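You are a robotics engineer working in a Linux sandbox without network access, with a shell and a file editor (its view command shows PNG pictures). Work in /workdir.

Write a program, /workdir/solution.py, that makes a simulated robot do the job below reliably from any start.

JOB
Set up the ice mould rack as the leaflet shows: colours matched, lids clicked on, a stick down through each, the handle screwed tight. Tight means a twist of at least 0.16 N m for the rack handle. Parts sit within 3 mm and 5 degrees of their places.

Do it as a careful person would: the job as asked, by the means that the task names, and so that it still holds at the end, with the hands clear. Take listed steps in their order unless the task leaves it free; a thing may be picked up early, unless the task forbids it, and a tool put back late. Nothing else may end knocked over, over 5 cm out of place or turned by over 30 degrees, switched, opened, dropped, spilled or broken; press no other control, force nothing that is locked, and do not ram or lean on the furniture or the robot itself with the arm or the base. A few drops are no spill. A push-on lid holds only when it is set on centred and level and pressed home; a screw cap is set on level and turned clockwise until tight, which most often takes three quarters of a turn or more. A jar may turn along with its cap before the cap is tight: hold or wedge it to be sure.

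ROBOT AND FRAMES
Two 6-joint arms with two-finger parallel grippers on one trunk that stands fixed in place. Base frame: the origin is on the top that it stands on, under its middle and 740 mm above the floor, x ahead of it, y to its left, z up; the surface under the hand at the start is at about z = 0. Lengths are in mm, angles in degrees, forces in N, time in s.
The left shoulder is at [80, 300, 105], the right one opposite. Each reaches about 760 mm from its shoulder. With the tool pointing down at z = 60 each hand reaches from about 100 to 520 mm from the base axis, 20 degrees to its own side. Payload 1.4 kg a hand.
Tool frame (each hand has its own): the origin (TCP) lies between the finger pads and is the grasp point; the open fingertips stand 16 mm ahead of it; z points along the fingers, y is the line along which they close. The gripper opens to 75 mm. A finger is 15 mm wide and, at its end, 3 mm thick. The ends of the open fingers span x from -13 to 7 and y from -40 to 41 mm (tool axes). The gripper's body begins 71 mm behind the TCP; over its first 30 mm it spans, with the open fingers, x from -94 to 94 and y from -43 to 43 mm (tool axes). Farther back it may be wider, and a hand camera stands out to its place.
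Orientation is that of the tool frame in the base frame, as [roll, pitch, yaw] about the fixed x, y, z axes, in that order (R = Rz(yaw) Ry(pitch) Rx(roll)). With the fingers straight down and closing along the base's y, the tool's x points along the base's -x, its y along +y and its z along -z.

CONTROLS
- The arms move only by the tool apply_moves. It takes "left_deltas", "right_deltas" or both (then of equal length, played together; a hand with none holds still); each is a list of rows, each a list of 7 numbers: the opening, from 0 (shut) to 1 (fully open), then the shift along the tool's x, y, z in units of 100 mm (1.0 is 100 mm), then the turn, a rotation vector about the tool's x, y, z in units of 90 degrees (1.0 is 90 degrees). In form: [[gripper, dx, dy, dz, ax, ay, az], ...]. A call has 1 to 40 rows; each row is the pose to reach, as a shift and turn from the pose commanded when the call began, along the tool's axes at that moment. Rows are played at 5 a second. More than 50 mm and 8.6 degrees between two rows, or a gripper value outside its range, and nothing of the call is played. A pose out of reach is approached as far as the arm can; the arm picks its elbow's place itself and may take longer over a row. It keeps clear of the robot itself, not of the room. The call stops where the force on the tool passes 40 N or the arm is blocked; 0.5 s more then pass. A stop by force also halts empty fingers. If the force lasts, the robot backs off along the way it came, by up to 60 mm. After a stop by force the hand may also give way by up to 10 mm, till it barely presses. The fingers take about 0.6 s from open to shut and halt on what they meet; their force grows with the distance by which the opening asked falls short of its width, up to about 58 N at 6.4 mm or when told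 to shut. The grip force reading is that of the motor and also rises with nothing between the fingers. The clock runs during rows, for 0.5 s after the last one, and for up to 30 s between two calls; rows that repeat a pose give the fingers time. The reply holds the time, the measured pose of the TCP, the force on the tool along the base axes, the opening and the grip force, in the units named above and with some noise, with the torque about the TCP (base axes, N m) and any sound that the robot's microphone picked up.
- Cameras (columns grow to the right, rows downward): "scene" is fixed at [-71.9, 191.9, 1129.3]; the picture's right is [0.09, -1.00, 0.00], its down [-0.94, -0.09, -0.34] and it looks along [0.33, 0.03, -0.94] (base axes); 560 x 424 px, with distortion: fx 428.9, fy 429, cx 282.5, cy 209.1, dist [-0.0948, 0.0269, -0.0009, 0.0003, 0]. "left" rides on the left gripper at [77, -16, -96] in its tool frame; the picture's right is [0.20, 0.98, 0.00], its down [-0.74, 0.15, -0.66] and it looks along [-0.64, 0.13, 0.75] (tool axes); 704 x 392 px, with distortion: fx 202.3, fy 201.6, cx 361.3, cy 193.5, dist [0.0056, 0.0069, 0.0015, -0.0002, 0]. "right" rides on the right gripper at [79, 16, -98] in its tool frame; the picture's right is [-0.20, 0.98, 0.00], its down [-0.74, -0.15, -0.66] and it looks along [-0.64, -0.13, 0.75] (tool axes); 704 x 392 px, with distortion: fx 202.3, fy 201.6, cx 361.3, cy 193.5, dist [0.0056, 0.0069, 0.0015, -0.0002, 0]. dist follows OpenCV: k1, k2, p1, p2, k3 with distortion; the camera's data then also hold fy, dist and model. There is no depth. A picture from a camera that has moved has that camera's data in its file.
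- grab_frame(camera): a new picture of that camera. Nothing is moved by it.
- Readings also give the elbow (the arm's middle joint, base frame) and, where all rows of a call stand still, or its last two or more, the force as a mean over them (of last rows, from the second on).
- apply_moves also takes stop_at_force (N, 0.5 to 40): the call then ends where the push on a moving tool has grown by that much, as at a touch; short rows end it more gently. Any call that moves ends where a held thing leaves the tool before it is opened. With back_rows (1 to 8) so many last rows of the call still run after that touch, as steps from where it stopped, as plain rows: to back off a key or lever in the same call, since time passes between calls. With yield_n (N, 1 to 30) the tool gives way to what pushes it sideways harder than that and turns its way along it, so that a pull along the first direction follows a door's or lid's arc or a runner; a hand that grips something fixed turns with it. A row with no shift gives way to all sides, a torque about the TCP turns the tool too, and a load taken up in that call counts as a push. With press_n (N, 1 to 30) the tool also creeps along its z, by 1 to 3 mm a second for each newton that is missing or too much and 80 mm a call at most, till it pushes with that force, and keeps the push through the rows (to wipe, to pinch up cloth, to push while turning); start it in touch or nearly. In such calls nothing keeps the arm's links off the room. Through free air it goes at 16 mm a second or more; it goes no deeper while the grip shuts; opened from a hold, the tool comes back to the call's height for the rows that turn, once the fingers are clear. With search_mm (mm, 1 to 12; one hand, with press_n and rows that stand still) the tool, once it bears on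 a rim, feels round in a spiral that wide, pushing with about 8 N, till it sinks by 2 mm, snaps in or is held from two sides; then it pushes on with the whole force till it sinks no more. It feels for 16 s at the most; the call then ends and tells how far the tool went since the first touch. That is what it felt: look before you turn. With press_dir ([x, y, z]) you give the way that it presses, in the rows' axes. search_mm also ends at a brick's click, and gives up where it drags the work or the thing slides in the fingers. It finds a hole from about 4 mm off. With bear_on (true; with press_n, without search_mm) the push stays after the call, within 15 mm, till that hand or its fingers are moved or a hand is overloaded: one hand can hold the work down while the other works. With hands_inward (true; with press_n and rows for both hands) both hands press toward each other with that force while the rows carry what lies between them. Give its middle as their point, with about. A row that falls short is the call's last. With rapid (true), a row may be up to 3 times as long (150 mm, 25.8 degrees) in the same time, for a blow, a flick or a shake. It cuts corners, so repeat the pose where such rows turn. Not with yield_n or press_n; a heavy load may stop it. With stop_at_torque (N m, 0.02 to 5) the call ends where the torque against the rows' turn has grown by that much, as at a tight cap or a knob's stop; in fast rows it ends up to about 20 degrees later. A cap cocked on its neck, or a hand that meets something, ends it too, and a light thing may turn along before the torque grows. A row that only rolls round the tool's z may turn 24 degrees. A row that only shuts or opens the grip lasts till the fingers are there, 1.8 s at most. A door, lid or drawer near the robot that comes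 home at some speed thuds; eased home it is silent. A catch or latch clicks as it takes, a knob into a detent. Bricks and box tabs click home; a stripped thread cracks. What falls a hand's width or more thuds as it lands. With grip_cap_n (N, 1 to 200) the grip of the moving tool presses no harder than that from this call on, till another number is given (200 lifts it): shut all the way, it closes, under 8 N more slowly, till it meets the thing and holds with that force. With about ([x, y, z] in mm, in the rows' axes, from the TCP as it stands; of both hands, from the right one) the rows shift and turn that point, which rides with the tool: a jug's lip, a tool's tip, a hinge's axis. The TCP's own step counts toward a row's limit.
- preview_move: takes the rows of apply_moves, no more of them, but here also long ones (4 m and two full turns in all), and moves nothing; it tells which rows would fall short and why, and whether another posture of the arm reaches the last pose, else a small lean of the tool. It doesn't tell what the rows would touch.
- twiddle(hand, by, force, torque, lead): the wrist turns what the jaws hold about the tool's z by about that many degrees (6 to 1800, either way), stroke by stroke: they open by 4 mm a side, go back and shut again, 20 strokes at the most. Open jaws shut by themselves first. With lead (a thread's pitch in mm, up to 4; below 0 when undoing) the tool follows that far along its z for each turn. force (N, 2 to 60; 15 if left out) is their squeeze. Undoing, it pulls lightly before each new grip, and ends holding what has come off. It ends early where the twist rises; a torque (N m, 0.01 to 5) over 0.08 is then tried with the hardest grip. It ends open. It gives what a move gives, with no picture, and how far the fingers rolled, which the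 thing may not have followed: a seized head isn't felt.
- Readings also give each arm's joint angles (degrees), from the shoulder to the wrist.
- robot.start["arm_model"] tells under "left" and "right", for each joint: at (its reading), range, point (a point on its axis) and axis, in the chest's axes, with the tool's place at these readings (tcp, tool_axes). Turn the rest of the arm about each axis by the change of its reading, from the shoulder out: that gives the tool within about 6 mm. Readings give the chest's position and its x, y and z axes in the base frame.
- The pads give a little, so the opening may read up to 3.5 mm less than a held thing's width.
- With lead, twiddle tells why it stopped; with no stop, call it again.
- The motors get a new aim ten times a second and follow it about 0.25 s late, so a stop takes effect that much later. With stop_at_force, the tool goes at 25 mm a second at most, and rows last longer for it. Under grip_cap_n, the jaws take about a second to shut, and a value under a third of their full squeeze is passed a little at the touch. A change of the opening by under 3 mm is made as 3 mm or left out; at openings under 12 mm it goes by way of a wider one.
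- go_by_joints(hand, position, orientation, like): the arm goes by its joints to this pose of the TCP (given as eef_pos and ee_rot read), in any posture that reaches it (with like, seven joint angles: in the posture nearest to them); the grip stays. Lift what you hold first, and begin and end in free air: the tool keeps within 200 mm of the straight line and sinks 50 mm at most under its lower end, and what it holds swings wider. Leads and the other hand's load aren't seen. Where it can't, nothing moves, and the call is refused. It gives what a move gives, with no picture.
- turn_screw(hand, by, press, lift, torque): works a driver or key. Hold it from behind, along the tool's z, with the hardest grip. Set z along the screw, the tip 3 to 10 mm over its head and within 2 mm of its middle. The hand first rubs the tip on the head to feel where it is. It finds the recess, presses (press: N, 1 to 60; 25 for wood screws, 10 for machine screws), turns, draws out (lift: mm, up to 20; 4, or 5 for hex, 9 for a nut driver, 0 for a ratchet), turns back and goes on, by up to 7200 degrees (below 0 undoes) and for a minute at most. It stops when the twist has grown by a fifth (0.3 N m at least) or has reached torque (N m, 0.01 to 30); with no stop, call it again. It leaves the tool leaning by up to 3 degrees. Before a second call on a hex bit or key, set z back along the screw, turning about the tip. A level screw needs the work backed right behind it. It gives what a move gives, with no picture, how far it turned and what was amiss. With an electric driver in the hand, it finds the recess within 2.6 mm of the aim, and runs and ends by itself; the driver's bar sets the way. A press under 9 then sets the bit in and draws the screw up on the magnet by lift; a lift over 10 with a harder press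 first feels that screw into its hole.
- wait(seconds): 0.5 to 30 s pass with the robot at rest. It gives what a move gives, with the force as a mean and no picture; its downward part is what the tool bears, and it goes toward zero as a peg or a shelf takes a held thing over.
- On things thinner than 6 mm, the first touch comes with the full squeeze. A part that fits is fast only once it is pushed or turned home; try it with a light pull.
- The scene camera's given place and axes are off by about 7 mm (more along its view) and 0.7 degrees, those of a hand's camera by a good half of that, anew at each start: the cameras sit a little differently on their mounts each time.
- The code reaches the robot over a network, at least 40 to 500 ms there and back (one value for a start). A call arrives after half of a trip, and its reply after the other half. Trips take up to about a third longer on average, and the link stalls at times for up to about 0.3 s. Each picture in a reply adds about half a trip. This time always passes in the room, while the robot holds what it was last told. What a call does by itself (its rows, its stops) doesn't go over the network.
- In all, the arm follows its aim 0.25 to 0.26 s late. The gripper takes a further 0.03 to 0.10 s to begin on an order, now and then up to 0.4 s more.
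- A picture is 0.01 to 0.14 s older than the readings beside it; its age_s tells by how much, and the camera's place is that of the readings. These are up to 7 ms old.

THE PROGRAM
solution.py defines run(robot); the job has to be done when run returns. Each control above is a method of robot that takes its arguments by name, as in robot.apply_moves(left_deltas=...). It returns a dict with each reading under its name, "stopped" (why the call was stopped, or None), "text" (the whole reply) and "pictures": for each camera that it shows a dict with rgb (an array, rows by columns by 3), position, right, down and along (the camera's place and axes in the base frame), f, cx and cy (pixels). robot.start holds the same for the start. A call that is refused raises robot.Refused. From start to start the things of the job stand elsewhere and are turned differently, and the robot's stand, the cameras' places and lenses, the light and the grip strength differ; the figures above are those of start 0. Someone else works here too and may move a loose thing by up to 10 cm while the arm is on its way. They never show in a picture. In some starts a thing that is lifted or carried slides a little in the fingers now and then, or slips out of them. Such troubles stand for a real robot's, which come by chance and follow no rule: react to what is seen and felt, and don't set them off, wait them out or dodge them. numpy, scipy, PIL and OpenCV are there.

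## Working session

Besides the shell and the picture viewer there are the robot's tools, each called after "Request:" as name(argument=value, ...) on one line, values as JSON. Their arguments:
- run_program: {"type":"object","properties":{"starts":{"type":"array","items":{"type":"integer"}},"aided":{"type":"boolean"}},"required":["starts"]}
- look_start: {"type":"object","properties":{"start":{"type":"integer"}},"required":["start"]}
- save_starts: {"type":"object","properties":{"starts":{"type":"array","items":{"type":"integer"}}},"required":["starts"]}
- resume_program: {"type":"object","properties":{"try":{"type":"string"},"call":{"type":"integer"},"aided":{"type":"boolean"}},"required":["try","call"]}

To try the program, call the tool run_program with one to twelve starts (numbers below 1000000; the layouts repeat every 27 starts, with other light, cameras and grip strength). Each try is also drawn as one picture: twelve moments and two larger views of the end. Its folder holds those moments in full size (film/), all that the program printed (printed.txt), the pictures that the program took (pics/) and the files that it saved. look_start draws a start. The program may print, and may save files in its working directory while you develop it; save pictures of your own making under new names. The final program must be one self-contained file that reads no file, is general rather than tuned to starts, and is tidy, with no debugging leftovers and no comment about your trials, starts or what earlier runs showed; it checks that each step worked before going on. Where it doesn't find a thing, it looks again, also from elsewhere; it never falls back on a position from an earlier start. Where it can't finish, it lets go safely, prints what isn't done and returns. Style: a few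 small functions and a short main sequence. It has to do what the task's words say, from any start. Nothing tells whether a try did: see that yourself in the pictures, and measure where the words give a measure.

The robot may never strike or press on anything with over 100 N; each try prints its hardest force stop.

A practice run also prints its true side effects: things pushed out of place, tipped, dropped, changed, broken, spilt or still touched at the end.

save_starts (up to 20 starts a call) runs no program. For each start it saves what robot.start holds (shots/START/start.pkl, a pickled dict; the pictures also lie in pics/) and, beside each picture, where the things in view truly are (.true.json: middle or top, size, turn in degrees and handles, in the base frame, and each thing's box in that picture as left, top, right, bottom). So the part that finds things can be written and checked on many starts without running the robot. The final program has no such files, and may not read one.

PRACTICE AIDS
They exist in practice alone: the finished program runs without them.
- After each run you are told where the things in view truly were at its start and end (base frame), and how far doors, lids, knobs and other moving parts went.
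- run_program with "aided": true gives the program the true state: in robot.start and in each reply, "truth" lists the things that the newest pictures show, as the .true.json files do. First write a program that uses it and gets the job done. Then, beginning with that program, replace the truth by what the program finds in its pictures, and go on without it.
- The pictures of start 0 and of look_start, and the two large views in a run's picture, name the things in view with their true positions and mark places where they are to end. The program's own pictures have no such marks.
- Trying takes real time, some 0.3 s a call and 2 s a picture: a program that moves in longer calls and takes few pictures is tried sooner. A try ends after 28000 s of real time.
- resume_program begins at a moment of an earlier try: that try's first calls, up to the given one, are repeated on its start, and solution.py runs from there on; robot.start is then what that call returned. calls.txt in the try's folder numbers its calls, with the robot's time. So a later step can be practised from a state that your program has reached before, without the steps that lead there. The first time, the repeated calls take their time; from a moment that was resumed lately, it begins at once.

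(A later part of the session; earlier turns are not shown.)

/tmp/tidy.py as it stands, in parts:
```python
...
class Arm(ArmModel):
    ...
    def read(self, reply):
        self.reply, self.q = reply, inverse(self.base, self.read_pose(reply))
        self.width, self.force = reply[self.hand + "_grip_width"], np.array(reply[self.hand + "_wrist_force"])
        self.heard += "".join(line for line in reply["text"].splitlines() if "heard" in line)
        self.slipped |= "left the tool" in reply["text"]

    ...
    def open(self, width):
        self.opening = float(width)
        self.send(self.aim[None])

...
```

```bash
cd /workdir/dev; cat release.py; python3 release.py /tmp/tidy.py; wc /tmp/tidy.py; cat > lint.py <<'E'
import ast,sys,re
src=open(sys.argv[1]).read(); tree=ast.parse(src)
# unused locals and arguments
for f in ast.walk(tree):
    if isinstance(f,ast.FunctionDef):
        loads={n.id for n in ast.walk(f) if isinstance(n,ast.Name) and isinstance(n.ctx,ast.Load)}|{n.target.id for n in ast.walk(f) if isinstance(n,ast.AugAssign) and isinstance(n.target,ast.Name) and False}
        stores={n.id for n in ast.walk(f) if isinstance(n,ast.Name) and isinstance(n.ctx,ast.Store)}
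        args={a.arg for a in f.args.args}-{'self','cls'}
        for n in (stores|args)-loads-{'_'}: print('unused',f.name,f.lineno,n)
names=[n.name for n in ast.walk(tree) if isinstance(n,(ast.FunctionDef,ast.ClassDef))]
for n in tree.body:
    if isinstance(n,ast.Assign): names+=[m.id for t in n.targets for m in ast.walk(t) if isinstance(m,ast.Name)]
    if isinstance(n,(ast.Import,ast.ImportFrom)): names+=[a.asname or a.name for a in n.names]
names+=[n.attr for n in ast.walk(tree) if isinstance(n,ast.Attribute) and isinstance(n.ctx,ast.Store)]
for c in ast.walk(tree):
    if isinstance(c,ast.ClassDef):
        for n in c.body:
            if isinstance(n,ast.Assign): names+=[m.id for t in n.targets for m in ast.walk(t) if isinstance(m,ast.Name)]
used={n.id for n in ast.walk(tree) if isinstance(n,ast.Name) and isinstance(n.ctx,ast.Load)}|{n.attr for n in ast.walk(tree) if isinstance(n,ast.Attribute) and isinstance(n.ctx,ast.Load)}
print('never used:',sorted(set(names)-used))
import builtins
defined=set(names)|{n.id for n in ast.walk(tree) if isinstance(n,ast.Name) and isinstance(n.ctx,ast.Store)}|{a.arg for a in ast.walk(tree) if isinstance(a,ast.arg)}|set(dir(builtins))|{h.name for h in ast.walk(tree) if isinstance(h,ast.ExceptHandler)}
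print('undefined:',{n.id for n in ast.walk(tree) if isinstance(n,ast.Name)}-defined)
print('longest',max(map(len,src.splitlines())), 'functions',sum(isinstance(n,ast.FunctionDef) for n in ast.walk(tree)), 'longest fn',sorted(((n.end_lineno-n.lineno+1,n.name) for n in ast.walk(tree) if isinstance(n,ast.FunctionDef)),reverse=True)[:8])
E
python3 lint.py /tmp/tidy.py; cat src/a_geo.py src/b_view.py
```

```text
"""builds the tidy program"""
import glob,re,ast,sys
src=''.join(open(f).read() for f in sorted(glob.glob('/workdir/dev/src/[a-w]_*.py')))
keep=[l for l in src.split('\n') if not (re.match(r'\s*(log|checkpoint)\(',l) or l.endswith('# dbg'))]
out='\n'.join(keep); tree=ast.parse(out)
for l in src.split('\n'):
    if re.match(r'\s*log\(',l) and re.search(r'examine|refit|arm\.(shut|open|look|send)',l): print('SIDE EFFECT?',l)
# unused locals and names
for fn in ast.walk(tree):
    if isinstance(fn,ast.FunctionDef):
        st={n.id for n in ast.walk(fn) if isinstance(n,ast.Name) and isinstance(n.ctx,ast.Store)}; ld={n.id for n in ast.walk(fn) if isinstance(n,ast.Name) and isinstance(n.ctx,ast.Load)}
        if st-ld-{'_'}: print('unused in',fn.name,st-ld-{'_'})
        if len(re.findall(r'\b'+fn.name+r'\b',out))<2 and fn.name not in('run','__str__'): print('unused function',fn.name)
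for w in ('log(','truth','Spy','dbg','pickle','open(\''): 
    for l in keep:
        if re.search(r'(?<![\w.])'+re.escape(w),l): print('LEFT',l)
open(sys.argv[1] if len(sys.argv)>1 else '/workdir/solution.py','w').write(out); print(len(keep),'lines; longest',max(map(len,keep)))
2392 lines; longest 162
  2391  16231 122580 /tmp/tidy.py
unused put_mould 2070 scene
unused put_stick 2112 scene
unused put_handle 2168 scene
unused colouring 867 view
unused orient 871 view
unused goes_home 874 grip
unused goes_home 874 width
unused goes_home 989 grip
unused rests 992 azimuth
unused rests 1037 azimuth
unused rests 1037 spot
unused search 1086 view
unused search 1086 places
unused goes_home 1107 width
never used: ['__str__', 'run']
undefined: set()
longest 162 functions 254 longest fn [(35, 'route'), (34, 'advance'), (32, 'pick'), (32, 'deliver'), (26, 'tighten'), (26, 'draw_aside'), (26, 'choose'), (25, 'search_holder')]
import re
from contextlib import contextmanager, suppress
from copy import copy

import cv2
import numpy as np
from scipy import ndimage
from scipy.optimize import linear_sum_assignment
from scipy.sparse.csgraph import dijkstra

X, Y, Z = np.eye(3)
DOWN = np.diag([-1.0, 1.0, -1.0])
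DICE = np.random.default_rng(0)


def unit(v):
    v = np.asarray(v, float)
    return v / (np.linalg.norm(v, axis=-1, keepdims=True) + 1e-12)


def spin(axis, degrees):
    """Rotation (or a stack of them) about a unit axis."""
    a = np.radians(np.asarray(degrees, float))[..., None, None]
    k = np.cross(np.eye(3), axis)
    return np.eye(3) + np.sin(a) * k + (1 - np.cos(a)) * (k @ k)


def rot(degrees):
    """Rotation from a rotation vector in degrees."""
    return cv2.Rodrigues(np.radians(np.asarray(degrees, float)))[0]


def rotvec(R):
    return np.degrees(cv2.Rodrigues(np.ascontiguousarray(R[:3, :3]))[0].ravel())


def pose(R=np.eye(3), p=(0, 0, 0)):
    R, p = np.asarray(R, float), np.asarray(p, float)
    T = np.zeros(np.broadcast_shapes(R.shape[:-2], p.shape[:-1]) + (4, 4))
    T[..., :3, :3], T[..., :3, 3], T[..., 3, 3] = R, p, 1
    return T


def shift(*p):
    return pose(p=p if len(p) == 3 else p[0])


def up(mm):
    return shift(0, 0, mm)


def level_pose(x, y, yaw, z=0.0):
    return pose(spin(Z, yaw), (x, y, z))


def tilt_of(place):
    return np.degrees(np.arccos(np.clip(place[2, 2], -1, 1)))


def inv(T):
    return np.linalg.inv(T)


def apply(T, points):
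    return np.asarray(points, float) @ np.swapaxes(T[..., :3, :3], -1, -2) + (T[:3, 3] if T.ndim == 2 else T[..., None, :3, 3])


def nudged(T, x):
    """T shifted by x[:3] and turned by x[3:], both in its own axes."""
    return T @ pose(rot(x[3:]), x[:3])


def gap(A, B):
    """The step from A to B in A's axes, as nudged takes it."""
    D = inv(A) @ B
    return np.r_[D[:3, 3], rotvec(D)]


def heading(v):
    return np.degrees(np.arctan2(v[..., 1], v[..., 0]))


def wrap(degrees, period=360):
    return (degrees + period / 2) % period - period / 2


def ramp(value, low, high):
    return np.clip((value - low) / (high - low), 0, 1)


def grid(*ranges):
    return np.stack(np.meshgrid(*ranges, indexing="ij"), -1).astype(float)


def circle(radius, z=0.0, n=48):
    a = np.arange(n) * 2 * np.pi / n
    return np.c_[radius * np.cos(a), radius * np.sin(a), np.full(n, float(z))]


def drum(radius, low, high):
    return np.r_[circle(radius, low, 64), circle(radius, high, 64)]


# The arm: shoulder offset, upper arm, forearm, wrist link, and the TCP seen from the wrist.
SHOULDER, UPPER, FOREARM, WRIST, REACH = 20.0, 264.0, np.array([245.0, 0, 60]), 74.0, np.array([44.0, 0, 166.3])
LIMITS = np.array([[-145, 145], [-88, 118], [30, 175], [-88, 88], [-88, 88], [-118, 118]], float)


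def chain(base, q):
    """For joint angles q (any leading shape): the places of shoulder, elbow and the two wrist joints, and the tool's pose."""
    q = np.moveaxis(np.asarray(q, float), -1, 0)
    yaw, fore = spin(Z, q[0]), q[1] + q[2] - 90
    last = yaw @ spin(Y, fore + q[3])
    links = [yaw @ (SHOULDER * X), yaw @ spin(Y, q[1]) @ (UPPER * Z), yaw @ spin(Y, fore) @ FOREARM, last @ (WRIST * X)]
    joints = base + np.cumsum(links, 0)
    R = last @ spin(Z, q[4]) @ spin(X, q[5]) @ spin(Y, 90)
    return joints, pose(R, joints[-1] + R @ REACH)


def forward(base, q):
    return chain(base, q)[1]


def inverse(base, T):
    """Joint angles for tool poses T. Where the arm is too short, it is stretched beyond the elbow's limit."""
    wrist = T[..., :3, 3] - T[..., :3, :3] @ REACH - base
    yaw = heading(wrist)
    R = spin(Z, -yaw) @ T[..., :3, :3]
    pitch = np.degrees(np.arctan2(-R[..., 2, 2], R[..., 0, 2]))
    side = np.degrees(np.arcsin(np.clip(R[..., 1, 2], -1, 1)))
    rest = spin(Z, -side) @ spin(Y, -pitch) @ R
    r = np.hypot(wrist[..., 0], wrist[..., 1]) - SHOULDER - WRIST * np.cos(np.radians(pitch))
    z = wrist[..., 2] + WRIST * np.sin(np.radians(pitch))
    d, fore = np.hypot(r, z), np.linalg.norm(FOREARM)
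    upper = np.degrees(np.arctan2(r, z) - np.arccos(np.clip((d * d + UPPER ** 2 - fore ** 2) / (2 * d * UPPER), -1, 1)))
    elbow = np.degrees(np.arccos(np.clip((d * d - UPPER ** 2 - fore ** 2) / (2 * UPPER * fore), -1, 1)) + np.arctan2(FOREARM[2], FOREARM[0]))
    roll = np.degrees(np.arctan2(rest[..., 2, 1], rest[..., 1, 1]))
    return np.stack([yaw, upper, elbow, wrap(pitch - upper - elbow + 90), side, roll], -1)


def slack(q):
    """Degrees left to the nearest joint limit; negative when out of reach."""
    return np.minimum(q - LIMITS[:, 0], LIMITS[:, 1] - q).min(-1)


def leaning(azimuth, tilt, roll=0.0, side=0.0):
    """Tool axes: fingers down, leaning by tilt toward the azimuth and by side across it, then rolled."""
    return spin(Z, azimuth) @ spin(Y, -np.asarray(tilt)) @ spin(X, side) @ spin(Z, roll) @ DOWN


def sag(q):
    """How far the arm's weight bends shoulder and elbow beyond what they read, as against their usual bend."""
    upper, fore = np.sin(np.radians(q[..., 1:2])), np.cos(np.radians(q[..., 1:2] + q[..., 2:3] - 104))
    return (0.57 * upper + 1.51 * fore - 1.39) * np.eye(6)[1] + (0.73 * fore - 0.58) * np.eye(6)[2]


class ArmModel:
    """Where an arm's tool and camera truly are for given joint readings."""

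    SPREAD = np.array([0.45, 0.45, 0.4, 2.5, 1.5, 2, 1, 1, 1.2, 2, 2, 4.5, 0.3, 0.3, 0.3])
    DROOP = 2.8  # how far the tool hangs below its reading at the start

    def __init__(self, base, start, mount):
        self.base, self.given_mount = np.asarray(base, float), mount
        self.first = inverse(self.base, start)
        self.errors = np.zeros(15)  # of the six joints, the tool's first place, the camera's place and its turn

    def foot(self, errors):
        return errors[6:9] + forward(self.base, self.first)[:3, 3] - self.DROOP * Z - forward(0, self.first + sag(self.first) + errors[:6])[:3, 3]

    def links_at(self, q, errors=None):
        errors = self.errors if errors is None else errors
        return chain(self.foot(errors), q + sag(q) + errors[:6])

    def tool_at(self, q, errors=None):
        return self.links_at(q, errors)[1]

    def joints_for(self, T):
        q = inverse(self.foot(self.errors), T) - self.errors[:6]
        return q - sag(q - sag(q))

    def mount(self, errors=None):
        return nudged(self.given_mount, (self.errors if errors is None else errors)[9:])


def box(low, high):
    return grid(*zip(low, high)).reshape(-1, 3)


def hand_pieces(width):
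    """The hand as convex pieces, each given by its corners in the tool's axes."""
    tip = np.array([[x, y, z] for z, xs, ys in ((16, (-7, 5), (0, 3)), (-7, (-28, 7), (0, 8)), (-55, (-58, 8), (2, 26)), (-68, (-58, 8), (2, 26)))
                    for x in xs for y in ys], float)
    heel = box((-92, 2, -70), (-50, 28, -54))
    fingers = [(piece + width / 2 * Y) * [1, side, 1] for side in (1, -1) for piece in (tip, heel)]
    return fingers + [box((-95, -48, -95), (3, 48, -62)), box((-76, -32, -160), (-12, 32, -95))]


# ---------------------------------------------------------------- pictures

PURPLE, ORANGE, GREEN, STEEL, PALE = range(5)
COLOURS = ("purple ", "orange ", "green ", "", "")


def balanced(rgb, casts):
    """A picture with its grain smoothed and the camera's colour cast taken out, which is told by the greys in its pictures so far."""
    rgb = cv2.GaussianBlur(np.float32(rgb), (0, 0), 0.65)
    some = rgb[::3, ::3].reshape(-1, 3)
    greys = some[(some.min(1) > 0.68 * some.max(1)) & (some.max(1) < 245) & (some.max(1) > 40)]
    casts.append(np.median(greys / greys.mean(1, keepdims=True), 0) if len(greys) > 200 else np.ones(3))
    cast = np.median(casts, 0)
    return np.uint8(np.clip(rgb / (1 + (cast - 1) * ramp(rgb.max(-1, keepdims=True), 250, 210)) + 0.5, 0, 255))


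def brightness(rgb):
    return rgb.mean(-1)


def chroma(rgb):
    return np.ptp(rgb, axis=-1)


def greyness(rgb):
    return ramp(chroma(rgb) / (rgb.max(-1) + 15), 0.32, 0.15)


def warmth(rgb):
    return (rgb[..., 0] - rgb[..., 2]) / np.interp(rgb[..., 1], [0, 30, 70, 130, 255], [25, 45, 70, 90, 90])


def yellowness(rgb):
    """About 0.5 for the table's wood, and 0.7 for that of the boards and sticks."""
    return (rgb[..., 1] - rgb[..., 2]) / np.maximum(rgb[..., 0] - rgb[..., 2], 1)


def hue(rgb, colour):
    """How near the hue is to purple, orange or green, from 0 to 1, however pale it is."""
    r, g, b = np.moveaxis(rgb, -1, 0)
    floor = 3 + 0.04 * g
    if colour == PURPLE:
        return ramp(b - g, floor, 2.5 * floor) * ramp(r - g, -0.1 * floor, floor) * ramp((b - g) / (abs(r - g) + 4), 0.45, 0.7)
    if colour == ORANGE:
        return ramp(r - b, 2 * floor, 4 * floor) * ramp(r - g, -floor, 0) * ramp(g - b, 0, floor)
    return ramp(g - b, floor, 3 * floor) * ramp(g - r, 0.1 * floor, floor)


def camera_pose(picture):
    u, _, v = np.linalg.svd(np.c_[picture["right"], picture["down"], picture["along"]])
    return pose(u @ v, picture["position"])


class View:
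    """A hand camera's picture, with the joint angles and the opening that were read for it."""

    TABLE = grid(range(20, 500, 8), range(-300, 500, 8), [0])

    def __init__(self, picture, arm):
        self.arm, self.q, self.width = arm, arm.q.copy(), arm.width
        self.focal, self.centre = np.array([picture["f"], picture["fy"]]), np.array([picture["cx"], picture["cy"]])
        self.dist = np.array(picture["dist"], float)
        self.pixels = cv2.cvtColor(balanced(picture["rgb"], arm.casts), cv2.COLOR_RGB2RGBA)
        self.place()
        table = warmth(self.at(self.TABLE))
        arm.wood = np.r_[arm.wood, table[table > 0.45]][-20000:]
        self.wood = np.median(arm.wood)

    def place(self):
        """Works out where the camera was, and blanks the pixels that the robot's own hand covers."""
        self.tool = self.arm.tool_at(self.q)
        self.camera = self.tool @ self.arm.mount()
        self.eye = self.camera[:3, 3]
        mask = np.full(self.pixels.shape[:2], 255, np.uint8)
        for corners in hand_pieces(self.width):
            uv = self.project(apply(self.tool, corners))
            cv2.fillConvexPoly(mask, cv2.convexHull(np.int32(uv[np.isfinite(uv[:, 0])])), 0)
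        self.pixels[..., 3] = cv2.erode(mask, np.ones((5, 5)))

    def project(self, points):
        p = (np.asarray(points, float) - self.eye) @ self.camera[:3, :3]
        depth = np.where(p[..., 2] > 0.3 * np.linalg.norm(p, axis=-1), p[..., 2], np.nan)
        x, y, (k1, k2, p1, p2, k3) = p[..., 0] / depth, p[..., 1] / depth, self.dist
        r = x * x + y * y
        grow = 1 + r * (k1 + r * (k2 + r * k3))
        bent = [x * grow + 2 * p1 * x * y + p2 * (r + 2 * x * x), y * grow + p1 * (r + 2 * y * y) + 2 * p2 * x * y]
        return np.stack(bent, -1) * self.focal + self.centre

    def on_level(self, uv, z):
        """Where the ray through a pixel meets the height z."""
        flat = cv2.undistortPoints(((uv - self.centre) / self.focal).reshape(1, 1, 2), np.eye(3), self.dist)
        ray = self.camera[:3, :3] @ np.r_[flat[0, 0], 1]
        return self.eye + ray * (z - self.eye[2]) / min(ray[2], -1e-3)

    def scale(self, point):
        """Pixels per millimetre at a point."""
        return self.focal[0] / max((point - self.eye) @ self.camera[:3, 2], 20)

    def colours(self, uv=None):
        """The colours at pixel places of any shape, or all of them; NaN outside the picture and on the hand."""
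        found = self.pixels
        if uv is not None:
            flat = np.clip(np.nan_to_num(uv, nan=-9), -9, 9999).reshape(-1, 2).astype(np.float32)
            found = cv2.remap(found, np.resize(flat, (len(flat) // 512 + 1, 512, 2)), None, cv2.INTER_LINEAR)
            found = found.reshape(-1, 4)[:len(flat)].reshape(*uv.shape[:-1], 4)
        return np.where(found[..., 3:] > 250, np.float32(found[..., :3]), np.float32("nan"))

    def at(self, points):
        return self.colours(self.project(points))

    def woodiness(self, rgb):
        yellow = yellowness(rgb)
        return ramp(yellow, 0.3, 0.4) * ramp(yellow, 1.2, 1) * ramp(warmth(rgb) / self.wood, 1.55, 1.3) * ramp(greyness(rgb), 1, 0.45)

    def tint(self, rgb, colour):
        """How well colours fit a part, from 0 to 1; orange has to stand out from the wood of the table."""
        if colour == PURPLE:
            r, g, b = np.moveaxis(rgb, -1, 0)
            return ramp((b - g + 0.2 * (r - g)) / (g + 15), 0.06, 0.2) * ramp((r - g) / (g + 15), 0.03, 0.15)
        if colour == ORANGE:
            return hue(rgb, ORANGE) * ramp(warmth(rgb) / self.wood, 1.25, 1.55)
        if colour == PALE:
            return self.woodiness(rgb) * ramp(yellowness(rgb), 0.55, 0.62)
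        return hue(rgb, GREEN) if colour == GREEN else greyness(rgb)


def edge_marks(view, points, uv, normal, reach, feature=None, sign=None, half=None):
    """Looks across an outline, reach pixels to each side, for a step. Gives marks (point, pixel found, normal) and the steps' heights.

    With a sign, only steps count where the feature falls (1) or rises (-1) along the normal.
    With half, it looks for a strip that is twice so many pixels wide."""
    steps = np.arange(-reach - 1, reach + 1.01, 0.5)

    def falls(uv):
        profile = view.colours(uv[:, None] + normal[:, None] * steps[:, None])
        profile = feature(profile) if feature else profile
        fall = profile[:, :-2] - profile[:, 2:]
        return np.linalg.norm(fall, axis=-1) if sign is None else np.maximum(fall * sign, 0)
    fall = falls(uv) if half is None else np.sqrt(falls(uv - normal * half) * falls(uv + normal * half))
    seen, fall, steps = np.isfinite(fall).all(1), np.nan_to_num(fall), steps[1:-1]
    best = (fall * (1 - 0.4 * (steps / (reach + 1)) ** 2)).argmax(1)
    height = fall[np.arange(len(best)), best]
    weight = np.maximum(fall - 0.4 * height[:, None], 0) * (abs(steps - steps[best, None]) <= 1.5)
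    offset = (weight * steps).sum(1) / (weight.sum(1) + 1e-9)
    return np.c_[points, uv + normal * offset[:, None], normal], np.where(seen, height, np.nan)


def stands_out(strip, half):
    """From -1 to 1: whether a line's colours are rather shades of those at its start than those to its sides, which follow them in the strip.

    What is only twice half pixels wide is blurred with its sides."""
    middle, flank = strip[0], strip[1:].mean(0)
    share = np.linspace(min(0.3 + half / 4, 1), 1, 3)[:, None, None, None]
    shades = np.linspace(0.8, 1.15, 8)[:, None, None] * np.median(middle[:20], 0)
    owned = ((middle - share * shades - (1 - share) * flank) ** 2).sum(-1).min((0, 1))
    plain = 1 / (1 / (((middle - flank) ** 2).sum(-1) + 1) + 1 / 1500)
    return (plain - owned) / (150 + plain + owned)


def outline(view, place, corners, count=48):
    """Points along the outline of a convex shape: in its own axes, as pixels, and the outward normals there."""
    uv = view.project(apply(place, corners))
    if not np.isfinite(uv).all():
        return np.zeros((0, 3)), np.zeros((0, 2)), np.zeros((0, 2))
    hull = cv2.convexHull(uv.astype(np.float32), returnPoints=False)[:, 0]
    ahead = np.roll(hull, -1)
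    lengths = np.linalg.norm(uv[ahead] - uv[hull], axis=1)
    at = (np.arange(count) + 0.5) * lengths.sum() / count
    side = np.searchsorted(lengths.cumsum(), at)
    back = ((lengths.cumsum()[side] - at) / lengths[side])[:, None]
    points = corners[hull[side]] * back + corners[ahead[side]] * (1 - back)
    return points, view.project(apply(place, points)), unit(uv[ahead[side]] - uv[hull[side]])[:, ::-1] * [1, -1]


def line(view, place, points, direction):
    """Like an outline, for points on straight lines that run in this direction."""
    uv = view.project(apply(place, points))
    return points, uv, unit(view.project(apply(place, points + direction)) - uv)[:, ::-1] * [1, -1]


def misses(view, marks, place):
    """How many pixels each mark lies off the thing's outline."""
    return ((view.project(apply(place, marks[:, :3])) - marks[:, 3:5]) * marks[:, 5:7]).sum(1)


def solve(residuals, spread, scale=1.0, start=None, rounds=4):
    """Robust least squares for small corrections whose likely size is known."""
    spread = np.asarray(spread, float)
    x = np.zeros(len(spread)) if start is None else np.array(start, float)
    for _ in range(rounds):
        miss = residuals(x)
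        slope = np.nan_to_num([(residuals(x + step) - miss) / 1e-4 for step in 1e-4 * np.diag(spread)]) / scale
        miss, move = np.nan_to_num(miss) / scale, np.zeros(len(x))
        for _ in range(4):
            weighted = slope / (1 + (miss + move @ slope) ** 2)
            move = -np.linalg.solve(weighted @ slope.T + np.eye(len(x)), weighted @ miss + x / spread)
        x = x + move * spread
    return x
```

Request:
run_program(starts=[236,237,238,239,240,241,242,243,244,245,246,247])

```text
start 236: the program ran to its end; ended at 1450 s after 894 calls; force stops 0; side effects: none; picture: runs/050_start236/film.png
truly, at the start (base frame, mm): ice mould rack middle [275.0, 250.0, 31.0], turned -92.0 degrees; purple ice mould middle [323.0, 515.0, 43.0], turned -90.0 degrees; lolly stick middle [395.0, 75.0, 65.0], turned -90.0 degrees; purple ice mould middle [441.0, 367.0, 35.0], turned -43.0 degrees; lolly stick middle [395.0, 39.0, 65.0], turned -90.0 degrees; orange ice mould middle [247.0, 623.0, 43.0], turned -74.0 degrees; lolly stick middle [395.0, 3.0, 65.0], turned -90.0 degrees; orange ice mould middle [276.0, 434.0, 43.0], turned -64.0 degrees; lolly stick middle [395.0, -33.0, 65.0], turned -90.0 degrees; green ice mould middle [46.0, 528.0, 35.0], turned 149.0 degrees; lolly stick middle [395.0, -69.0, 65.0], turned -90.0 degrees; green ice mould middle [156.0, 472.0, 35.0], turned -81.0 degrees; lolly stick middle [395.0, -105.0, 65.0], turned -90.0 degrees; purple mould lid middle [263.0, 78.0, 21.0], turned 19.0 degrees; purple mould lid middle [323.0, -15.0, 21.0], turned -90.0 degrees; orange mould lid middle [185.0, -101.0, 18.0], turned -99.0 degrees
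truly, at the end (base frame, mm): ice mould rack middle [275.0, 250.0, 31.0], turned -91.0 degrees; lolly stick middle [323.0, 324.0, 66.0], turned 87.0 degrees; purple ice mould middle [323.0, 324.0, 41.0], turned -46.0 degrees; lolly stick middle [230.0, 250.0, 66.0], turned -93.0 degrees; lolly stick middle [226.0, 174.0, 66.0], turned -94.0 degrees; orange ice mould middle [322.0, 249.0, 41.0], turned -108.0 degrees; lolly stick middle [231.0, 326.0, 66.0], turned 87.0 degrees; lolly stick middle [322.0, 250.0, 66.0], turned -90.0 degrees; green ice mould middle [319.0, 174.0, 41.0], turned -162.0 degrees; lolly stick middle [319.0, 175.0, 66.0], turned -92.0 degrees; purple mould lid middle [231.0, 327.0, 81.0], turned 88.0 degrees; purple mould lid middle [323.0, 324.0, 81.0], turned 88.0 degrees; orange mould lid middle [230.0, 250.0, 81.0], turned -93.0 degrees; orange mould lid middle [322.0, 249.0, 81.0], turned -90.0 degrees; green mould lid middle [319.0, 174.0, 81.0], turned 88.0 degrees; green mould lid middle [226.0, 175.0, 81.0], turned 86.0 degrees
The rack is set up.

start 237: the program ran to its end; ended at 1262 s after 923 calls; force stops 0; side effects: none; picture: runs/050_start237/film.png
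truly, at the start (base frame, mm): ice mould rack middle [274.0, 263.0, 31.0], turned -89.0 degrees; purple ice mould middle [322.0, 514.0, 43.0], turned -90.0 degrees; lolly stick middle [395.0, 75.0, 65.0], turned -90.0 degrees; purple ice mould middle [479.0, 523.0, 21.0], turned 93.0 degrees; lolly stick middle [395.0, 39.0, 65.0], turned -90.0 degrees; orange ice mould middle [151.0, 467.0, 21.0], turned -104.0 degrees; lolly stick middle [395.0, 3.0, 65.0], turned -90.0 degrees; orange ice mould middle [279.0, 624.0, 43.0], turned 25.0 degrees; lolly stick middle [395.0, -33.0, 65.0], turned -90.0 degrees; green ice mould middle [129.0, 621.0, 35.0], turned 70.0 degrees; lolly stick middle [395.0, -69.0, 65.0], turned -90.0 degrees; green ice mould middle [85.0, 458.0, 35.0], turned -42.0 degrees; lolly stick middle [395.0, -105.0, 65.0], turned -90.0 degrees; purple mould lid middle [116.0, -157.0, 13.0], turned -146.0 degrees; purple mould lid middle [323.0, -15.0, 21.0], turned -90.0 degrees; orange mould lid middle [443.0, 19.0, 18.0], turned -83.0 degrees
truly, at the end (base frame, mm): ice mould rack middle [274.0, 263.0, 31.0], turned -89.0 degrees; lolly stick middle [320.0, 341.0, 66.0], turned 91.0 degrees; purple ice mould middle [318.0, 341.0, 41.0], turned 120.0 degrees; lolly stick middle [228.0, 337.0, 66.0], turned 91.0 degrees; lolly stick middle [321.0, 264.0, 66.0], turned -88.0 degrees; orange ice mould middle [321.0, 263.0, 41.0], turned 65.0 degrees; lolly stick middle [231.0, 185.0, 66.0], turned -90.0 degrees; lolly stick middle [227.0, 262.0, 66.0], turned -88.0 degrees; green ice mould middle [322.0, 188.0, 41.0], turned -122.0 degrees; lolly stick middle [322.0, 189.0, 66.0], turned -88.0 degrees; purple mould lid middle [228.0, 337.0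, 81.0], turned -89.0 degrees; purple mould lid middle [318.0, 341.0, 81.0], turned 91.0 degrees; orange mould lid middle [321.0, 263.0, 81.0], turned -88.0 degrees; orange mould lid middle [228.0, 263.0, 81.0], turned 92.0 degrees; green mould lid middle [322.0, 188.0, 81.0], turned 92.0 degrees; green mould lid middle [231.0, 185.0, 81.0], turned -88.0 degrees
The rack is set up.

start 238: the program ran to its end; ended at 1261 s after 918 calls; force stops 0; side effects: none; picture: runs/050_start238/film.png
truly, at the start (base frame, mm): ice mould rack middle [286.0, 207.0, 31.0], turned -93.0 degrees; purple ice mould middle [323.0, 465.0, 43.0], turned -90.0 degrees; lolly stick middle [395.0, 25.0, 65.0], turned -90.0 degrees; purple ice mould middle [219.0, 501.0, 43.0], turned 153.0 degrees; lolly stick middle [395.0, -11.0, 65.0], turned -90.0 degrees; orange ice mould middle [400.0, 554.0, 43.0], turned 167.0 degrees; lolly stick middle [395.0, -47.0, 65.0], turned -90.0 degrees; orange ice mould middle [212.0, 637.0, 35.0], turned 152.0 degrees; lolly stick middle [395.0, -83.0, 65.0], turned -90.0 degrees; lolly stick middle [395.0, -119.0, 65.0], turned -90.0 degrees; green ice mould middle [133.0, 18.0, 35.0], turned -102.0 degrees; lolly stick middle [395.0, -155.0, 65.0], turned -90.0 degrees; purple mould lid middle [150.0, -189.0, 13.0], turned -97.0 degrees; purple mould lid middle [323.0, -65.0, 21.0], turned -90.0 degrees; orange mould lid middle [203.0, -90.0, 21.0], turned 52.0 degrees; orange mould lid middle [439.0, 126.0, 13.0], turned 57.0 degrees
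truly, at the end (base frame, mm): ice mould rack middle [286.0, 207.0, 31.0], turned -93.0 degrees; purple ice mould middle [243.0, 285.0, 41.0], turned -128.0 degrees; lolly stick middle [335.0, 283.0, 66.0], turned -92.0 degrees; purple ice mould middle [336.0, 282.0, 41.0], turned 102.0 degrees; lolly stick middle [239.0, 210.0, 66.0], turned -91.0 degrees; orange ice mould middle [239.0, 210.0, 41.0], turned -139.0 degrees; lolly stick middle [330.0, 130.0, 66.0], turned -92.0 degrees; orange ice mould middle [333.0, 206.0, 41.0], turned 58.0 degrees; lolly stick middle [242.0, 286.0, 66.0], turned -93.0 degrees; green ice mould middle [237.0, 134.0, 41.0], turned 24.0 degrees; lolly stick middle [333.0, 206.0, 66.0], turned -92.0 degrees; green ice mould middle [329.0, 129.0, 41.0], turned -59.0 degrees; lolly stick middle [236.0, 134.0, 66.0], turned -92.0 degrees; purple mould lid middle [336.0, 282.0, 81.0], turned -92.0 degrees; purple mould lid middle [243.0, 285.0, 81.0], turned -93.0 degrees; orange mould lid middle [239.0, 210.0, 81.0], turned 88.0 degrees
The rack is set up.

start 239: the program ran to its end; ended at 1192 s after 863 calls; force stops 0; side effects: none; picture: runs/050_start239/film.png
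truly, at the start (base frame, mm): ice mould rack middle [290.0, 250.0, 31.0], turned -90.0 degrees; purple ice mould middle [312.0, 519.0, 43.0], turned -89.0 degrees; lolly stick middle [395.0, 75.0, 65.0], turned -90.0 degrees; purple ice mould middle [417.0, 622.0, 43.0], turned -14.0 degrees; lolly stick middle [395.0, 39.0, 65.0], turned -90.0 degrees; orange ice mould middle [319.0, 435.0, 43.0], turned -125.0 degrees; orange ice mould middle [237.0, 526.0, 43.0], turned -44.0 degrees; lolly stick middle [395.0, -33.0, 65.0], turned -90.0 degrees; green ice mould middle [445.0, 333.0, 35.0], turned 144.0 degrees; lolly stick middle [395.0, -69.0, 65.0], turned -90.0 degrees; green ice mould middle [542.0, 511.0, 35.0], turned 133.0 degrees; lolly stick middle [395.0, -105.0, 65.0], turned -90.0 degrees; purple mould lid middle [517.0, -50.0, 13.0], turned 81.0 degrees; purple mould lid middle [323.0, -15.0, 21.0], turned -90.0 degrees; orange mould lid middle [96.0, -131.0, 13.0], turned -82.0 degrees; orange mould lid middle [429.0, 190.0, 13.0], turned -46.0 degrees
truly, at the end (base frame, mm): ice mould rack middle [290.0, 250.0, 31.0], turned -90.0 degrees; purple ice mould middle [244.0, 326.0, 41.0], turned -123.0 degrees; lolly stick middle [337.0, 325.0, 66.0], turned 89.0 degrees; purple ice mould middle [336.0, 326.0, 41.0], turned -54.0 degrees; lolly stick middle [244.0, 326.0, 66.0], turned -90.0 degrees; orange ice mould middle [335.0, 250.0, 41.0], turned 166.0 degrees; lolly stick middle [335.0, 250.0, 66.0], turned -90.0 degrees; orange ice mould middle [243.0, 250.0, 41.0], turned -112.0 degrees; lolly stick middle [244.0, 173.0, 66.0], turned -90.0 degrees; green ice mould middle [337.0, 174.0, 41.0], turned 32.0 degrees; lolly stick middle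 [243.0, 249.0, 66.0], turned -91.0 degrees; green ice mould middle [244.0, 173.0, 41.0], turned 155.0 degrees; lolly stick middle [337.0, 175.0, 66.0], turned -90.0 degrees; purple mould lid middle [336.0, 326.0, 81.0], turned -90.0 degrees; purple mould lid middle [244.0, 326.0, 81.0], turned 90.0 degrees; orange mould lid middle [243.0, 250.0, 81.0], turned -90.0 degrees
The rack is set up.

start 240: the program ran to its end; ended at 1221 s after 885 calls; force stops 0; side effects: none; picture: runs/050_start240/film.png
truly, at the start (base frame, mm): ice mould rack middle [286.0, 254.0, 31.0], turned -85.0 degrees; purple ice mould middle [332.0, 512.0, 43.0], turned -91.0 degrees; lolly stick middle [403.0, 62.0, 65.0], turned -89.0 degrees; purple ice mould middle [150.0, 450.0, 35.0], turned 165.0 degrees; lolly stick middle [403.0, 26.0, 65.0], turned -89.0 degrees; orange ice mould middle [254.0, 677.0, 35.0], turned -5.0 degrees; lolly stick middle [404.0, -10.0, 65.0], turned -89.0 degrees; orange ice mould middle [379.0, 429.0, 43.0], turned -16.0 degrees; lolly stick middle [404.0, -46.0, 65.0], turned -89.0 degrees; green ice mould middle [143.0, 533.0, 35.0], turned 34.0 degrees; lolly stick middle [404.0, -82.0, 65.0], turned -89.0 degrees; green ice mould middle [492.0, 563.0, 21.0], turned 57.0 degrees; lolly stick middle [405.0, -118.0, 65.0], turned -89.0 degrees; purple mould lid middle [226.0, -148.0, 18.0], turned 163.0 degrees; purple mould lid middle [331.0, -28.0, 21.0], turned -89.0 degrees; orange mould lid middle [433.0, 158.0, 13.0], turned -116.0 degrees
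truly, at the end (base frame, mm): ice mould rack middle [286.0, 254.0, 31.0], turned -85.0 degrees; purple ice mould middle [326.0, 332.0, 41.0], turned -124.0 degrees; lolly stick middle [326.0, 332.0, 66.0], turned 95.0 degrees; lolly stick middle [232.0, 324.0, 66.0], turned -84.0 degrees; lolly stick middle [241.0, 249.0, 66.0], turned -85.0 degrees; orange ice mould middle [332.0, 258.0, 41.0], turned -46.0 degrees; lolly stick middle [332.0, 258.0, 66.0], turned -86.0 degrees; green ice mould middle [338.0, 182.0, 41.0], turned -67.0 degrees; lolly stick middle [245.0, 173.0, 66.0], turned -85.0 degrees; green ice mould middle [244.0, 173.0, 41.0], turned 20.0 degrees; lolly stick middle [337.0, 182.0, 66.0], turned -87.0 degrees; purple mould lid middle [326.0, 332.0, 81.0], turned -85.0 degrees; purple mould lid middle [233.0, 324.0, 81.0], turned 94.0 degrees; orange mould lid middle [332.0, 258.0, 81.0], turned -86.0 degrees; orange mould lid middle [241.0, 249.0, 81.0], turned -87.0 degrees; green mould lid middle [338.0, 182.0, 81.0], turned 93.0 degrees
The rack is set up.

start 241: the program ran to its end; ended at 750 s after 537 calls; force stops 0; side effects: none; picture: runs/050_start241/film.png
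truly, at the start (base frame, mm): ice mould rack middle [290.0, 250.0, 31.0], turned -90.0 degrees; purple ice mould middle [323.0, 515.0, 43.0], turned -90.0 degrees; lolly stick middle [395.0, 75.0, 65.0], turned -90.0 degrees; purple ice mould middle [110.0, 450.0, 35.0], turned -101.0 degrees; lolly stick middle [395.0, 39.0, 65.0], turned -90.0 degrees; orange ice mould middle [427.0, 446.0, 43.0], turned -110.0 degrees; lolly stick middle [395.0, 3.0, 65.0], turned -90.0 degrees; orange ice mould middle [214.0, 418.0, 43.0], turned -162.0 degrees; lolly stick middle [395.0, -33.0, 65.0], turned -90.0 degrees; green ice mould middle [360.0, 595.0, 43.0], turned 81.0 degrees; lolly stick middle [395.0, -69.0, 65.0], turned -90.0 degrees; green ice mould middle [434.0, 325.0, 35.0], turned -3.0 degrees; lolly stick middle [395.0, -105.0, 65.0], turned -90.0 degrees; purple mould lid middle [219.0, -125.0, 19.0], turned -1.0 degrees; purple mould lid middle [323.0, -15.0, 21.0], turned -90.0 degrees; orange mould lid middle [451.0, -87.0, 17.0], turned -104.0 degrees
truly, at the end (base frame, mm): ice mould rack middle [290.0, 250.0, 31.0], turned -90.0 degrees; purple ice mould middle [243.0, 326.0, 41.0], turned -113.0 degrees; lolly stick middle [395.0, 75.0, 65.0], turned -90.0 degrees; purple ice mould middle [336.0, 324.0, 41.0], turned -165.0 degrees; lolly stick middle [395.0, 39.0, 65.0], turned -90.0 degrees; orange ice mould middle [243.0, 251.0, 41.0], turned 159.0 degrees; lolly stick middle [395.0, 3.0, 65.0], turned -90.0 degrees; orange ice mould middle [335.0, 251.0, 41.0], turned 154.0 degrees; lolly stick middle [395.0, -33.0, 65.0], turned -90.0 degrees; green ice mould middle [97.0, -155.0, 23.0], turned 6.0 degrees; lolly stick middle [395.0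, -69.0, 65.0], turned -90.0 degrees; green ice mould middle [335.0, 173.0, 41.0], turned 49.0 degrees; lolly stick middle [395.0, -105.0, 65.0], turned -90.0 degrees; purple mould lid middle [336.0, 324.0, 81.0], turned -90.0 degrees; purple mould lid middle [243.0, 326.0, 81.0], turned 90.0 degrees; orange mould lid middle [451.0, -87.0, 17.0], turned -104.0 degrees
Not done: 2 x lid, 6 x stick, 1 x handle

start 242: the program ran to its end; ended at 1218 s after 903 calls; force stops 0; side effects: none; picture: runs/050_start242/film.png
truly, at the start (base frame, mm): ice mould rack middle [290.0, 250.0, 31.0], turned -90.0 degrees; purple ice mould middle [323.0, 515.0, 43.0], turned -90.0 degrees; lolly stick middle [395.0, 75.0, 65.0], turned -90.0 degrees; purple ice mould middle [313.0, 582.0, 43.0], turned -12.0 degrees; lolly stick middle [395.0, 39.0, 65.0], turned -90.0 degrees; orange ice mould middle [316.0, 437.0, 43.0], turned -107.0 degrees; lolly stick middle [395.0, 3.0, 65.0], turned -90.0 degrees; orange ice mould middle [426.0, 477.0, 43.0], turned -45.0 degrees; lolly stick middle [395.0, -33.0, 65.0], turned -90.0 degrees; green ice mould middle [496.0, 598.0, 21.0], turned -67.0 degrees; lolly stick middle [395.0, -69.0, 65.0], turned -90.0 degrees; green ice mould middle [133.0, 631.0, 35.0], turned -36.0 degrees; lolly stick middle [395.0, -105.0, 65.0], turned -90.0 degrees; purple mould lid middle [102.0, -128.0, 13.0], turned 82.0 degrees; purple mould lid middle [323.0, -15.0, 21.0], turned -90.0 degrees; orange mould lid middle [249.0, 66.0, 21.0], turned -87.0 degrees
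truly, at the end (base frame, mm): ice mould rack middle [290.0, 250.0, 31.0], turned -90.0 degrees; purple ice mould middle [244.0, 327.0, 41.0], turned -147.0 degrees; lolly stick middle [336.0, 326.0, 66.0], turned 87.0 degrees; purple ice mould middle [336.0, 326.0, 41.0], turned -58.0 degrees; lolly stick middle [245.0, 251.0, 66.0], turned -89.0 degrees; orange ice mould middle [336.0, 250.0, 41.0], turned -150.0 degrees; lolly stick middle [335.0, 250.0, 66.0], turned -90.0 degrees; orange ice mould middle [244.0, 251.0, 41.0], turned -159.0 degrees; lolly stick middle [244.0, 174.0, 66.0], turned -91.0 degrees; green ice mould middle [336.0, 174.0, 41.0], turned -5.0 degrees; lolly stick middle [244.0, 326.0, 66.0], turned -90.0 degrees; green ice mould middle [244.0, 174.0, 41.0], turned -146.0 degrees; lolly stick middle [337.0, 174.0, 66.0], turned -90.0 degrees; purple mould lid middle [244.0, 327.0, 81.0], turned 90.0 degrees; purple mould lid middle [336.0, 326.0, 81.0], turned 90.0 degrees; orange mould lid middle [244.0, 251.0, 81.0], turned -89.0 degrees
The rack is set up.

start 243: the program ran to its end; ended at 1597 s after 935 calls; force stops 0; side effects: none; picture: runs/050_start243/film.png
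truly, at the start (base frame, mm): ice mould rack middle [298.0, 258.0, 31.0], turned -89.0 degrees; purple ice mould middle [323.0, 515.0, 43.0], turned -90.0 degrees; lolly stick middle [395.0, 75.0, 65.0], turned -90.0 degrees; purple ice mould middle [403.0, 586.0, 43.0], turned -55.0 degrees; lolly stick middle [395.0, 39.0, 65.0], turned -90.0 degrees; orange ice mould middle [57.0, 478.0, 35.0], turned 56.0 degrees; lolly stick middle [395.0, 3.0, 65.0], turned -90.0 degrees; orange ice mould middle [317.0, 441.0, 43.0], turned 131.0 degrees; lolly stick middle [395.0, -33.0, 65.0], turned -90.0 degrees; green ice mould middle [165.0, 375.0, 21.0], turned -76.0 degrees; lolly stick middle [395.0, -69.0, 65.0], turned -90.0 degrees; green ice mould middle [558.0, 547.0, 35.0], turned 142.0 degrees; lolly stick middle [395.0, -105.0, 65.0], turned -90.0 degrees; purple mould lid middle [224.0, -41.0, 21.0], turned 102.0 degrees; purple mould lid middle [323.0, -15.0, 21.0], turned -90.0 degrees; orange mould lid middle [200.0, 84.0, 18.0], turned -6.0 degrees
truly, at the end (base frame, mm): ice mould rack middle [298.0, 258.0, 31.0], turned -89.0 degrees; purple ice mould middle [249.0, 333.0, 41.0], turned -124.0 degrees; lolly stick middle [343.0, 335.0, 66.0], turned 92.0 degrees; purple ice mould middle [342.0, 336.0, 41.0], turned -87.0 degrees; lolly stick middle [344.0, 259.0, 66.0], turned -90.0 degrees; orange ice mould middle [344.0, 259.0, 41.0], turned -30.0 degrees; lolly stick middle [249.0, 333.0, 66.0], turned -88.0 degrees; orange ice mould middle [252.0, 257.0, 41.0], turned 86.0 degrees; lolly stick middle [253.0, 181.0, 66.0], turned -88.0 degrees; green ice mould middle [253.0, 181.0, 41.0], turned 74.0 degrees; lolly stick middle [347.0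, 184.0, 66.0], turned -88.0 degrees; green ice mould middle [346.0, 183.0, 41.0], turned 114.0 degrees; lolly stick middle [253.0, 258.0, 66.0], turned -88.0 degrees; purple mould lid middle [249.0, 333.0, 81.0], turned -88.0 degrees; purple mould lid middle [342.0, 336.0, 81.0], turned 92.0 degrees; orange mould lid middle [252.0, 257.0, 81.0], turned -88.0 degrees
The rack is set up.

start 244: the program ran to its end; ended at 1270 s after 932 calls; force stops 0; side effects: none; picture: runs/050_start244/film.png
truly, at the start (base frame, mm): ice mould rack middle [296.0, 238.0, 31.0], turned -90.0 degrees; purple ice mould middle [320.0, 502.0, 43.0], turned -96.0 degrees; lolly stick middle [395.0, 75.0, 65.0], turned -90.0 degrees; purple ice mould middle [238.0, 445.0, 43.0], turned -48.0 degrees; lolly stick middle [395.0, 39.0, 65.0], turned -90.0 degrees; orange ice mould middle [410.0, 571.0, 43.0], turned 146.0 degrees; lolly stick middle [395.0, 3.0, 65.0], turned -90.0 degrees; orange ice mould middle [133.0, 516.0, 35.0], turned -91.0 degrees; lolly stick middle [395.0, -33.0, 65.0], turned -90.0 degrees; green ice mould middle [149.0, 129.0, 35.0], turned -65.0 degrees; lolly stick middle [395.0, -69.0, 65.0], turned -90.0 degrees; green ice mould middle [467.0, 482.0, 21.0], turned 77.0 degrees; lolly stick middle [395.0, -105.0, 65.0], turned -90.0 degrees; purple mould lid middle [113.0, 43.0, 13.0], turned -94.0 degrees; purple mould lid middle [323.0, -15.0, 21.0], turned -90.0 degrees; orange mould lid middle [503.0, -100.0, 13.0], turned 127.0 degrees
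truly, at the end (base frame, mm): ice mould rack middle [296.0, 238.0, 31.0], turned -90.0 degrees; purple ice mould middle [249.0, 316.0, 41.0], turned -133.0 degrees; lolly stick middle [249.0, 316.0, 66.0], turned -89.0 degrees; purple ice mould middle [341.0, 314.0, 41.0], turned -82.0 degrees; lolly stick middle [341.0, 313.0, 66.0], turned 90.0 degrees; orange ice mould middle [341.0, 238.0, 41.0], turned 101.0 degrees; lolly stick middle [251.0, 238.0, 66.0], turned -90.0 degrees; orange ice mould middle [250.0, 237.0, 41.0], turned 177.0 degrees; lolly stick middle [250.0, 162.0, 66.0], turned -91.0 degrees; green ice mould middle [250.0, 162.0, 41.0], turned -32.0 degrees; lolly stick middle [342.0, 164.0, 66.0], turned -90.0 degrees; green ice mould middle [342.0, 163.0, 41.0], turned 99.0 degrees; lolly stick middle [341.0, 239.0, 66.0], turned -90.0 degrees; purple mould lid middle [341.0, 314.0, 81.0], turned 90.0 degrees; purple mould lid middle [249.0, 316.0, 81.0], turned 91.0 degrees; orange mould lid middle [341.0, 238.0, 81.0], turned 90.0 degrees
The rack is set up.

start 245: the program ran to its end; ended at 1231 s after 882 calls; force stops 0; side effects: none; picture: runs/050_start245/film.png
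truly, at the start (base frame, mm): ice mould rack middle [281.0, 260.0, 31.0], turned -90.0 degrees; purple ice mould middle [323.0, 515.0, 43.0], turned -90.0 degrees; lolly stick middle [395.0, 75.0, 65.0], turned -90.0 degrees; purple ice mould middle [239.0, 434.0, 43.0], turned -26.0 degrees; lolly stick middle [395.0, 39.0, 65.0], turned -90.0 degrees; orange ice mould middle [416.0, 609.0, 43.0], turned 105.0 degrees; lolly stick middle [395.0, 3.0, 65.0], turned -90.0 degrees; orange ice mould middle [47.0, 550.0, 35.0], turned 73.0 degrees; lolly stick middle [395.0, -33.0, 65.0], turned -90.0 degrees; green ice mould middle [314.0, 589.0, 43.0], turned -75.0 degrees; lolly stick middle [395.0, -69.0, 65.0], turned -90.0 degrees; green ice mould middle [208.0, 715.0, 35.0], turned 1.0 degrees; lolly stick middle [395.0, -105.0, 65.0], turned -90.0 degrees; purple mould lid middle [215.0, -155.0, 17.0], turned -54.0 degrees; purple mould lid middle [323.0, -15.0, 21.0], turned -90.0 degrees; orange mould lid middle [441.0, 108.0, 17.0], turned -99.0 degrees
truly, at the end (base frame, mm): ice mould rack middle [281.0, 260.0, 31.0], turned -90.0 degrees; purple ice mould middle [327.0, 336.0, 41.0], turned -128.0 degrees; lolly stick middle [326.0, 259.0, 66.0], turned -90.0 degrees; purple ice mould middle [235.0, 336.0, 41.0], turned -49.0 degrees; lolly stick middle [235.0, 336.0, 66.0], turned 90.0 degrees; orange ice mould middle [327.0, 259.0, 41.0], turned 48.0 degrees; lolly stick middle [235.0, 261.0, 66.0], turned -88.0 degrees; orange ice mould middle [234.0, 261.0, 41.0], turned -41.0 degrees; lolly stick middle [235.0, 183.0, 66.0], turned -90.0 degrees; green ice mould middle [327.0, 184.0, 41.0], turned -155.0 degrees; lolly stick middle [328.0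, 337.0, 66.0], turned 87.0 degrees; green ice mould middle [235.0, 183.0, 41.0], turned 159.0 degrees; lolly stick middle [327.0, 184.0, 66.0], turned -90.0 degrees; purple mould lid middle [327.0, 336.0, 81.0], turned 87.0 degrees; purple mould lid middle [235.0, 336.0, 81.0], turned 90.0 degrees; orange mould lid middle [327.0, 259.0, 81.0], turned 90.0 degrees
The rack is set up.

start 246: the program ran to its end; ended at 1627 s after 1066 calls; force stops 0; side effects: none; picture: runs/050_start246/film.png
truly, at the start (base frame, mm): ice mould rack middle [290.0, 150.0, 31.0], turned -90.0 degrees; purple ice mould middle [323.0, 415.0, 43.0], turned -90.0 degrees; lolly stick middle [395.0, -25.0, 65.0], turned -90.0 degrees; purple ice mould middle [61.0, 449.0, 35.0], turned -71.0 degrees; lolly stick middle [395.0, -61.0, 65.0], turned -90.0 degrees; orange ice mould middle [367.0, 518.0, 43.0], turned -70.0 degrees; lolly stick middle [395.0, -97.0, 65.0], turned -90.0 degrees; orange ice mould middle [267.0, 582.0, 21.0], turned 179.0 degrees; lolly stick middle [395.0, -133.0, 65.0], turned -90.0 degrees; green ice mould middle [488.0, 407.0, 21.0], turned 91.0 degrees; lolly stick middle [395.0, -169.0, 65.0], turned -90.0 degrees; green ice mould middle [251.0, 384.0, 43.0], turned -73.0 degrees; lolly stick middle [395.0, -205.0, 65.0], turned -90.0 degrees; purple mould lid middle [238.0, -331.0, 13.0], turned -54.0 degrees; purple mould lid middle [323.0, -115.0, 21.0], turned -90.0 degrees; orange mould lid middle [128.0, 82.0, 13.0], turned -12.0 degrees
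truly, at the end (base frame, mm): ice mould rack middle [290.0, 150.0, 31.0], turned -90.0 degrees; purple ice mould middle [243.0, 225.0, 41.0], turned 169.0 degrees; lolly stick middle [243.0, 226.0, 66.0], turned -90.0 degrees; purple ice mould middle [337.0, 226.0, 41.0], turned -180.0 degrees; lolly stick middle [337.0, 226.0, 66.0], turned -90.0 degrees; orange ice mould middle [336.0, 151.0, 41.0], turned -164.0 degrees; lolly stick middle [336.0, 151.0, 66.0], turned -90.0 degrees; orange ice mould middle [244.0, 151.0, 41.0], turned 88.0 degrees; lolly stick middle [335.0, 75.0, 66.0], turned -90.0 degrees; green ice mould middle [335.0, 75.0, 41.0], turned -160.0 degrees; lolly stick middle [244.0, 151.0, 66.0], turned -89.0 degrees; green ice mould middle [244.0, 75.0, 41.0], turned -155.0 degrees; lolly stick middle [243.0, 74.0, 66.0], turned -91.0 degrees; purple mould lid middle [337.0, 226.0, 81.0], turned -90.0 degrees; purple mould lid middle [243.0, 225.0, 81.0], turned -90.0 degrees; orange mould lid middle [336.0, 151.0, 81.0], turned -90.0 degrees
The rack is set up.

start 247: the program ran to its end; ended at 1282 s after 873 calls; force stops 0; side effects: none; picture: runs/050_start247/film.png
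truly, at the start (base frame, mm): ice mould rack middle [290.0, 200.0, 31.0], turned -90.0 degrees; purple ice mould middle [323.0, 465.0, 43.0], turned -90.0 degrees; lolly stick middle [395.0, 25.0, 65.0], turned -90.0 degrees; purple ice mould middle [508.0, 471.0, 35.0], turned 167.0 degrees; lolly stick middle [395.0, -11.0, 65.0], turned -90.0 degrees; orange ice mould middle [349.0, 567.0, 43.0], turned 73.0 degrees; lolly stick middle [395.0, -47.0, 65.0], turned -90.0 degrees; orange ice mould middle [243.0, 541.0, 43.0], turned -90.0 degrees; lolly stick middle [395.0, -83.0, 65.0], turned -90.0 degrees; green ice mould middle [163.0, 395.0, 21.0], turned 129.0 degrees; lolly stick middle [395.0, -119.0, 65.0], turned -90.0 degrees; green ice mould middle [97.0, 494.0, 35.0], turned -159.0 degrees; lolly stick middle [395.0, -155.0, 65.0], turned -90.0 degrees; purple mould lid middle [107.0, -132.0, 13.0], turned -137.0 degrees; purple mould lid middle [323.0, -65.0, 21.0], turned -90.0 degrees; orange mould lid middle [450.0, 110.0, 13.0], turned -83.0 degrees
truly, at the end (base frame, mm): ice mould rack middle [290.0, 200.0, 31.0], turned -90.0 degrees; lolly stick middle [336.0, 277.0, 66.0], turned -91.0 degrees; purple ice mould middle [336.0, 276.0, 41.0], turned 156.0 degrees; lolly stick middle [337.0, 123.0, 66.0], turned -90.0 degrees; lolly stick middle [244.0, 200.0, 66.0], turned -90.0 degrees; orange ice mould middle [336.0, 201.0, 41.0], turned -166.0 degrees; lolly stick middle [244.0, 275.0, 66.0], turned -90.0 degrees; green ice mould middle [337.0, 123.0, 41.0], turned -160.0 degrees; lolly stick middle [337.0, 201.0, 66.0], turned -90.0 degrees; green ice mould middle [245.0, 125.0, 41.0], turned 68.0 degrees; lolly stick middle [244.0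, 125.0, 66.0], turned -91.0 degrees; purple mould lid middle [336.0, 276.0, 81.0], turned -90.0 degrees; purple mould lid middle [245.0, 276.0, 81.0], turned -90.0 degrees; orange mould lid middle [336.0, 201.0, 81.0], turned -90.0 degrees; orange mould lid middle [244.0, 199.0, 81.0], turned 90.0 degrees; green mould lid middle [337.0, 123.0, 81.0], turned 90.0 degrees
The rack is set up.
```

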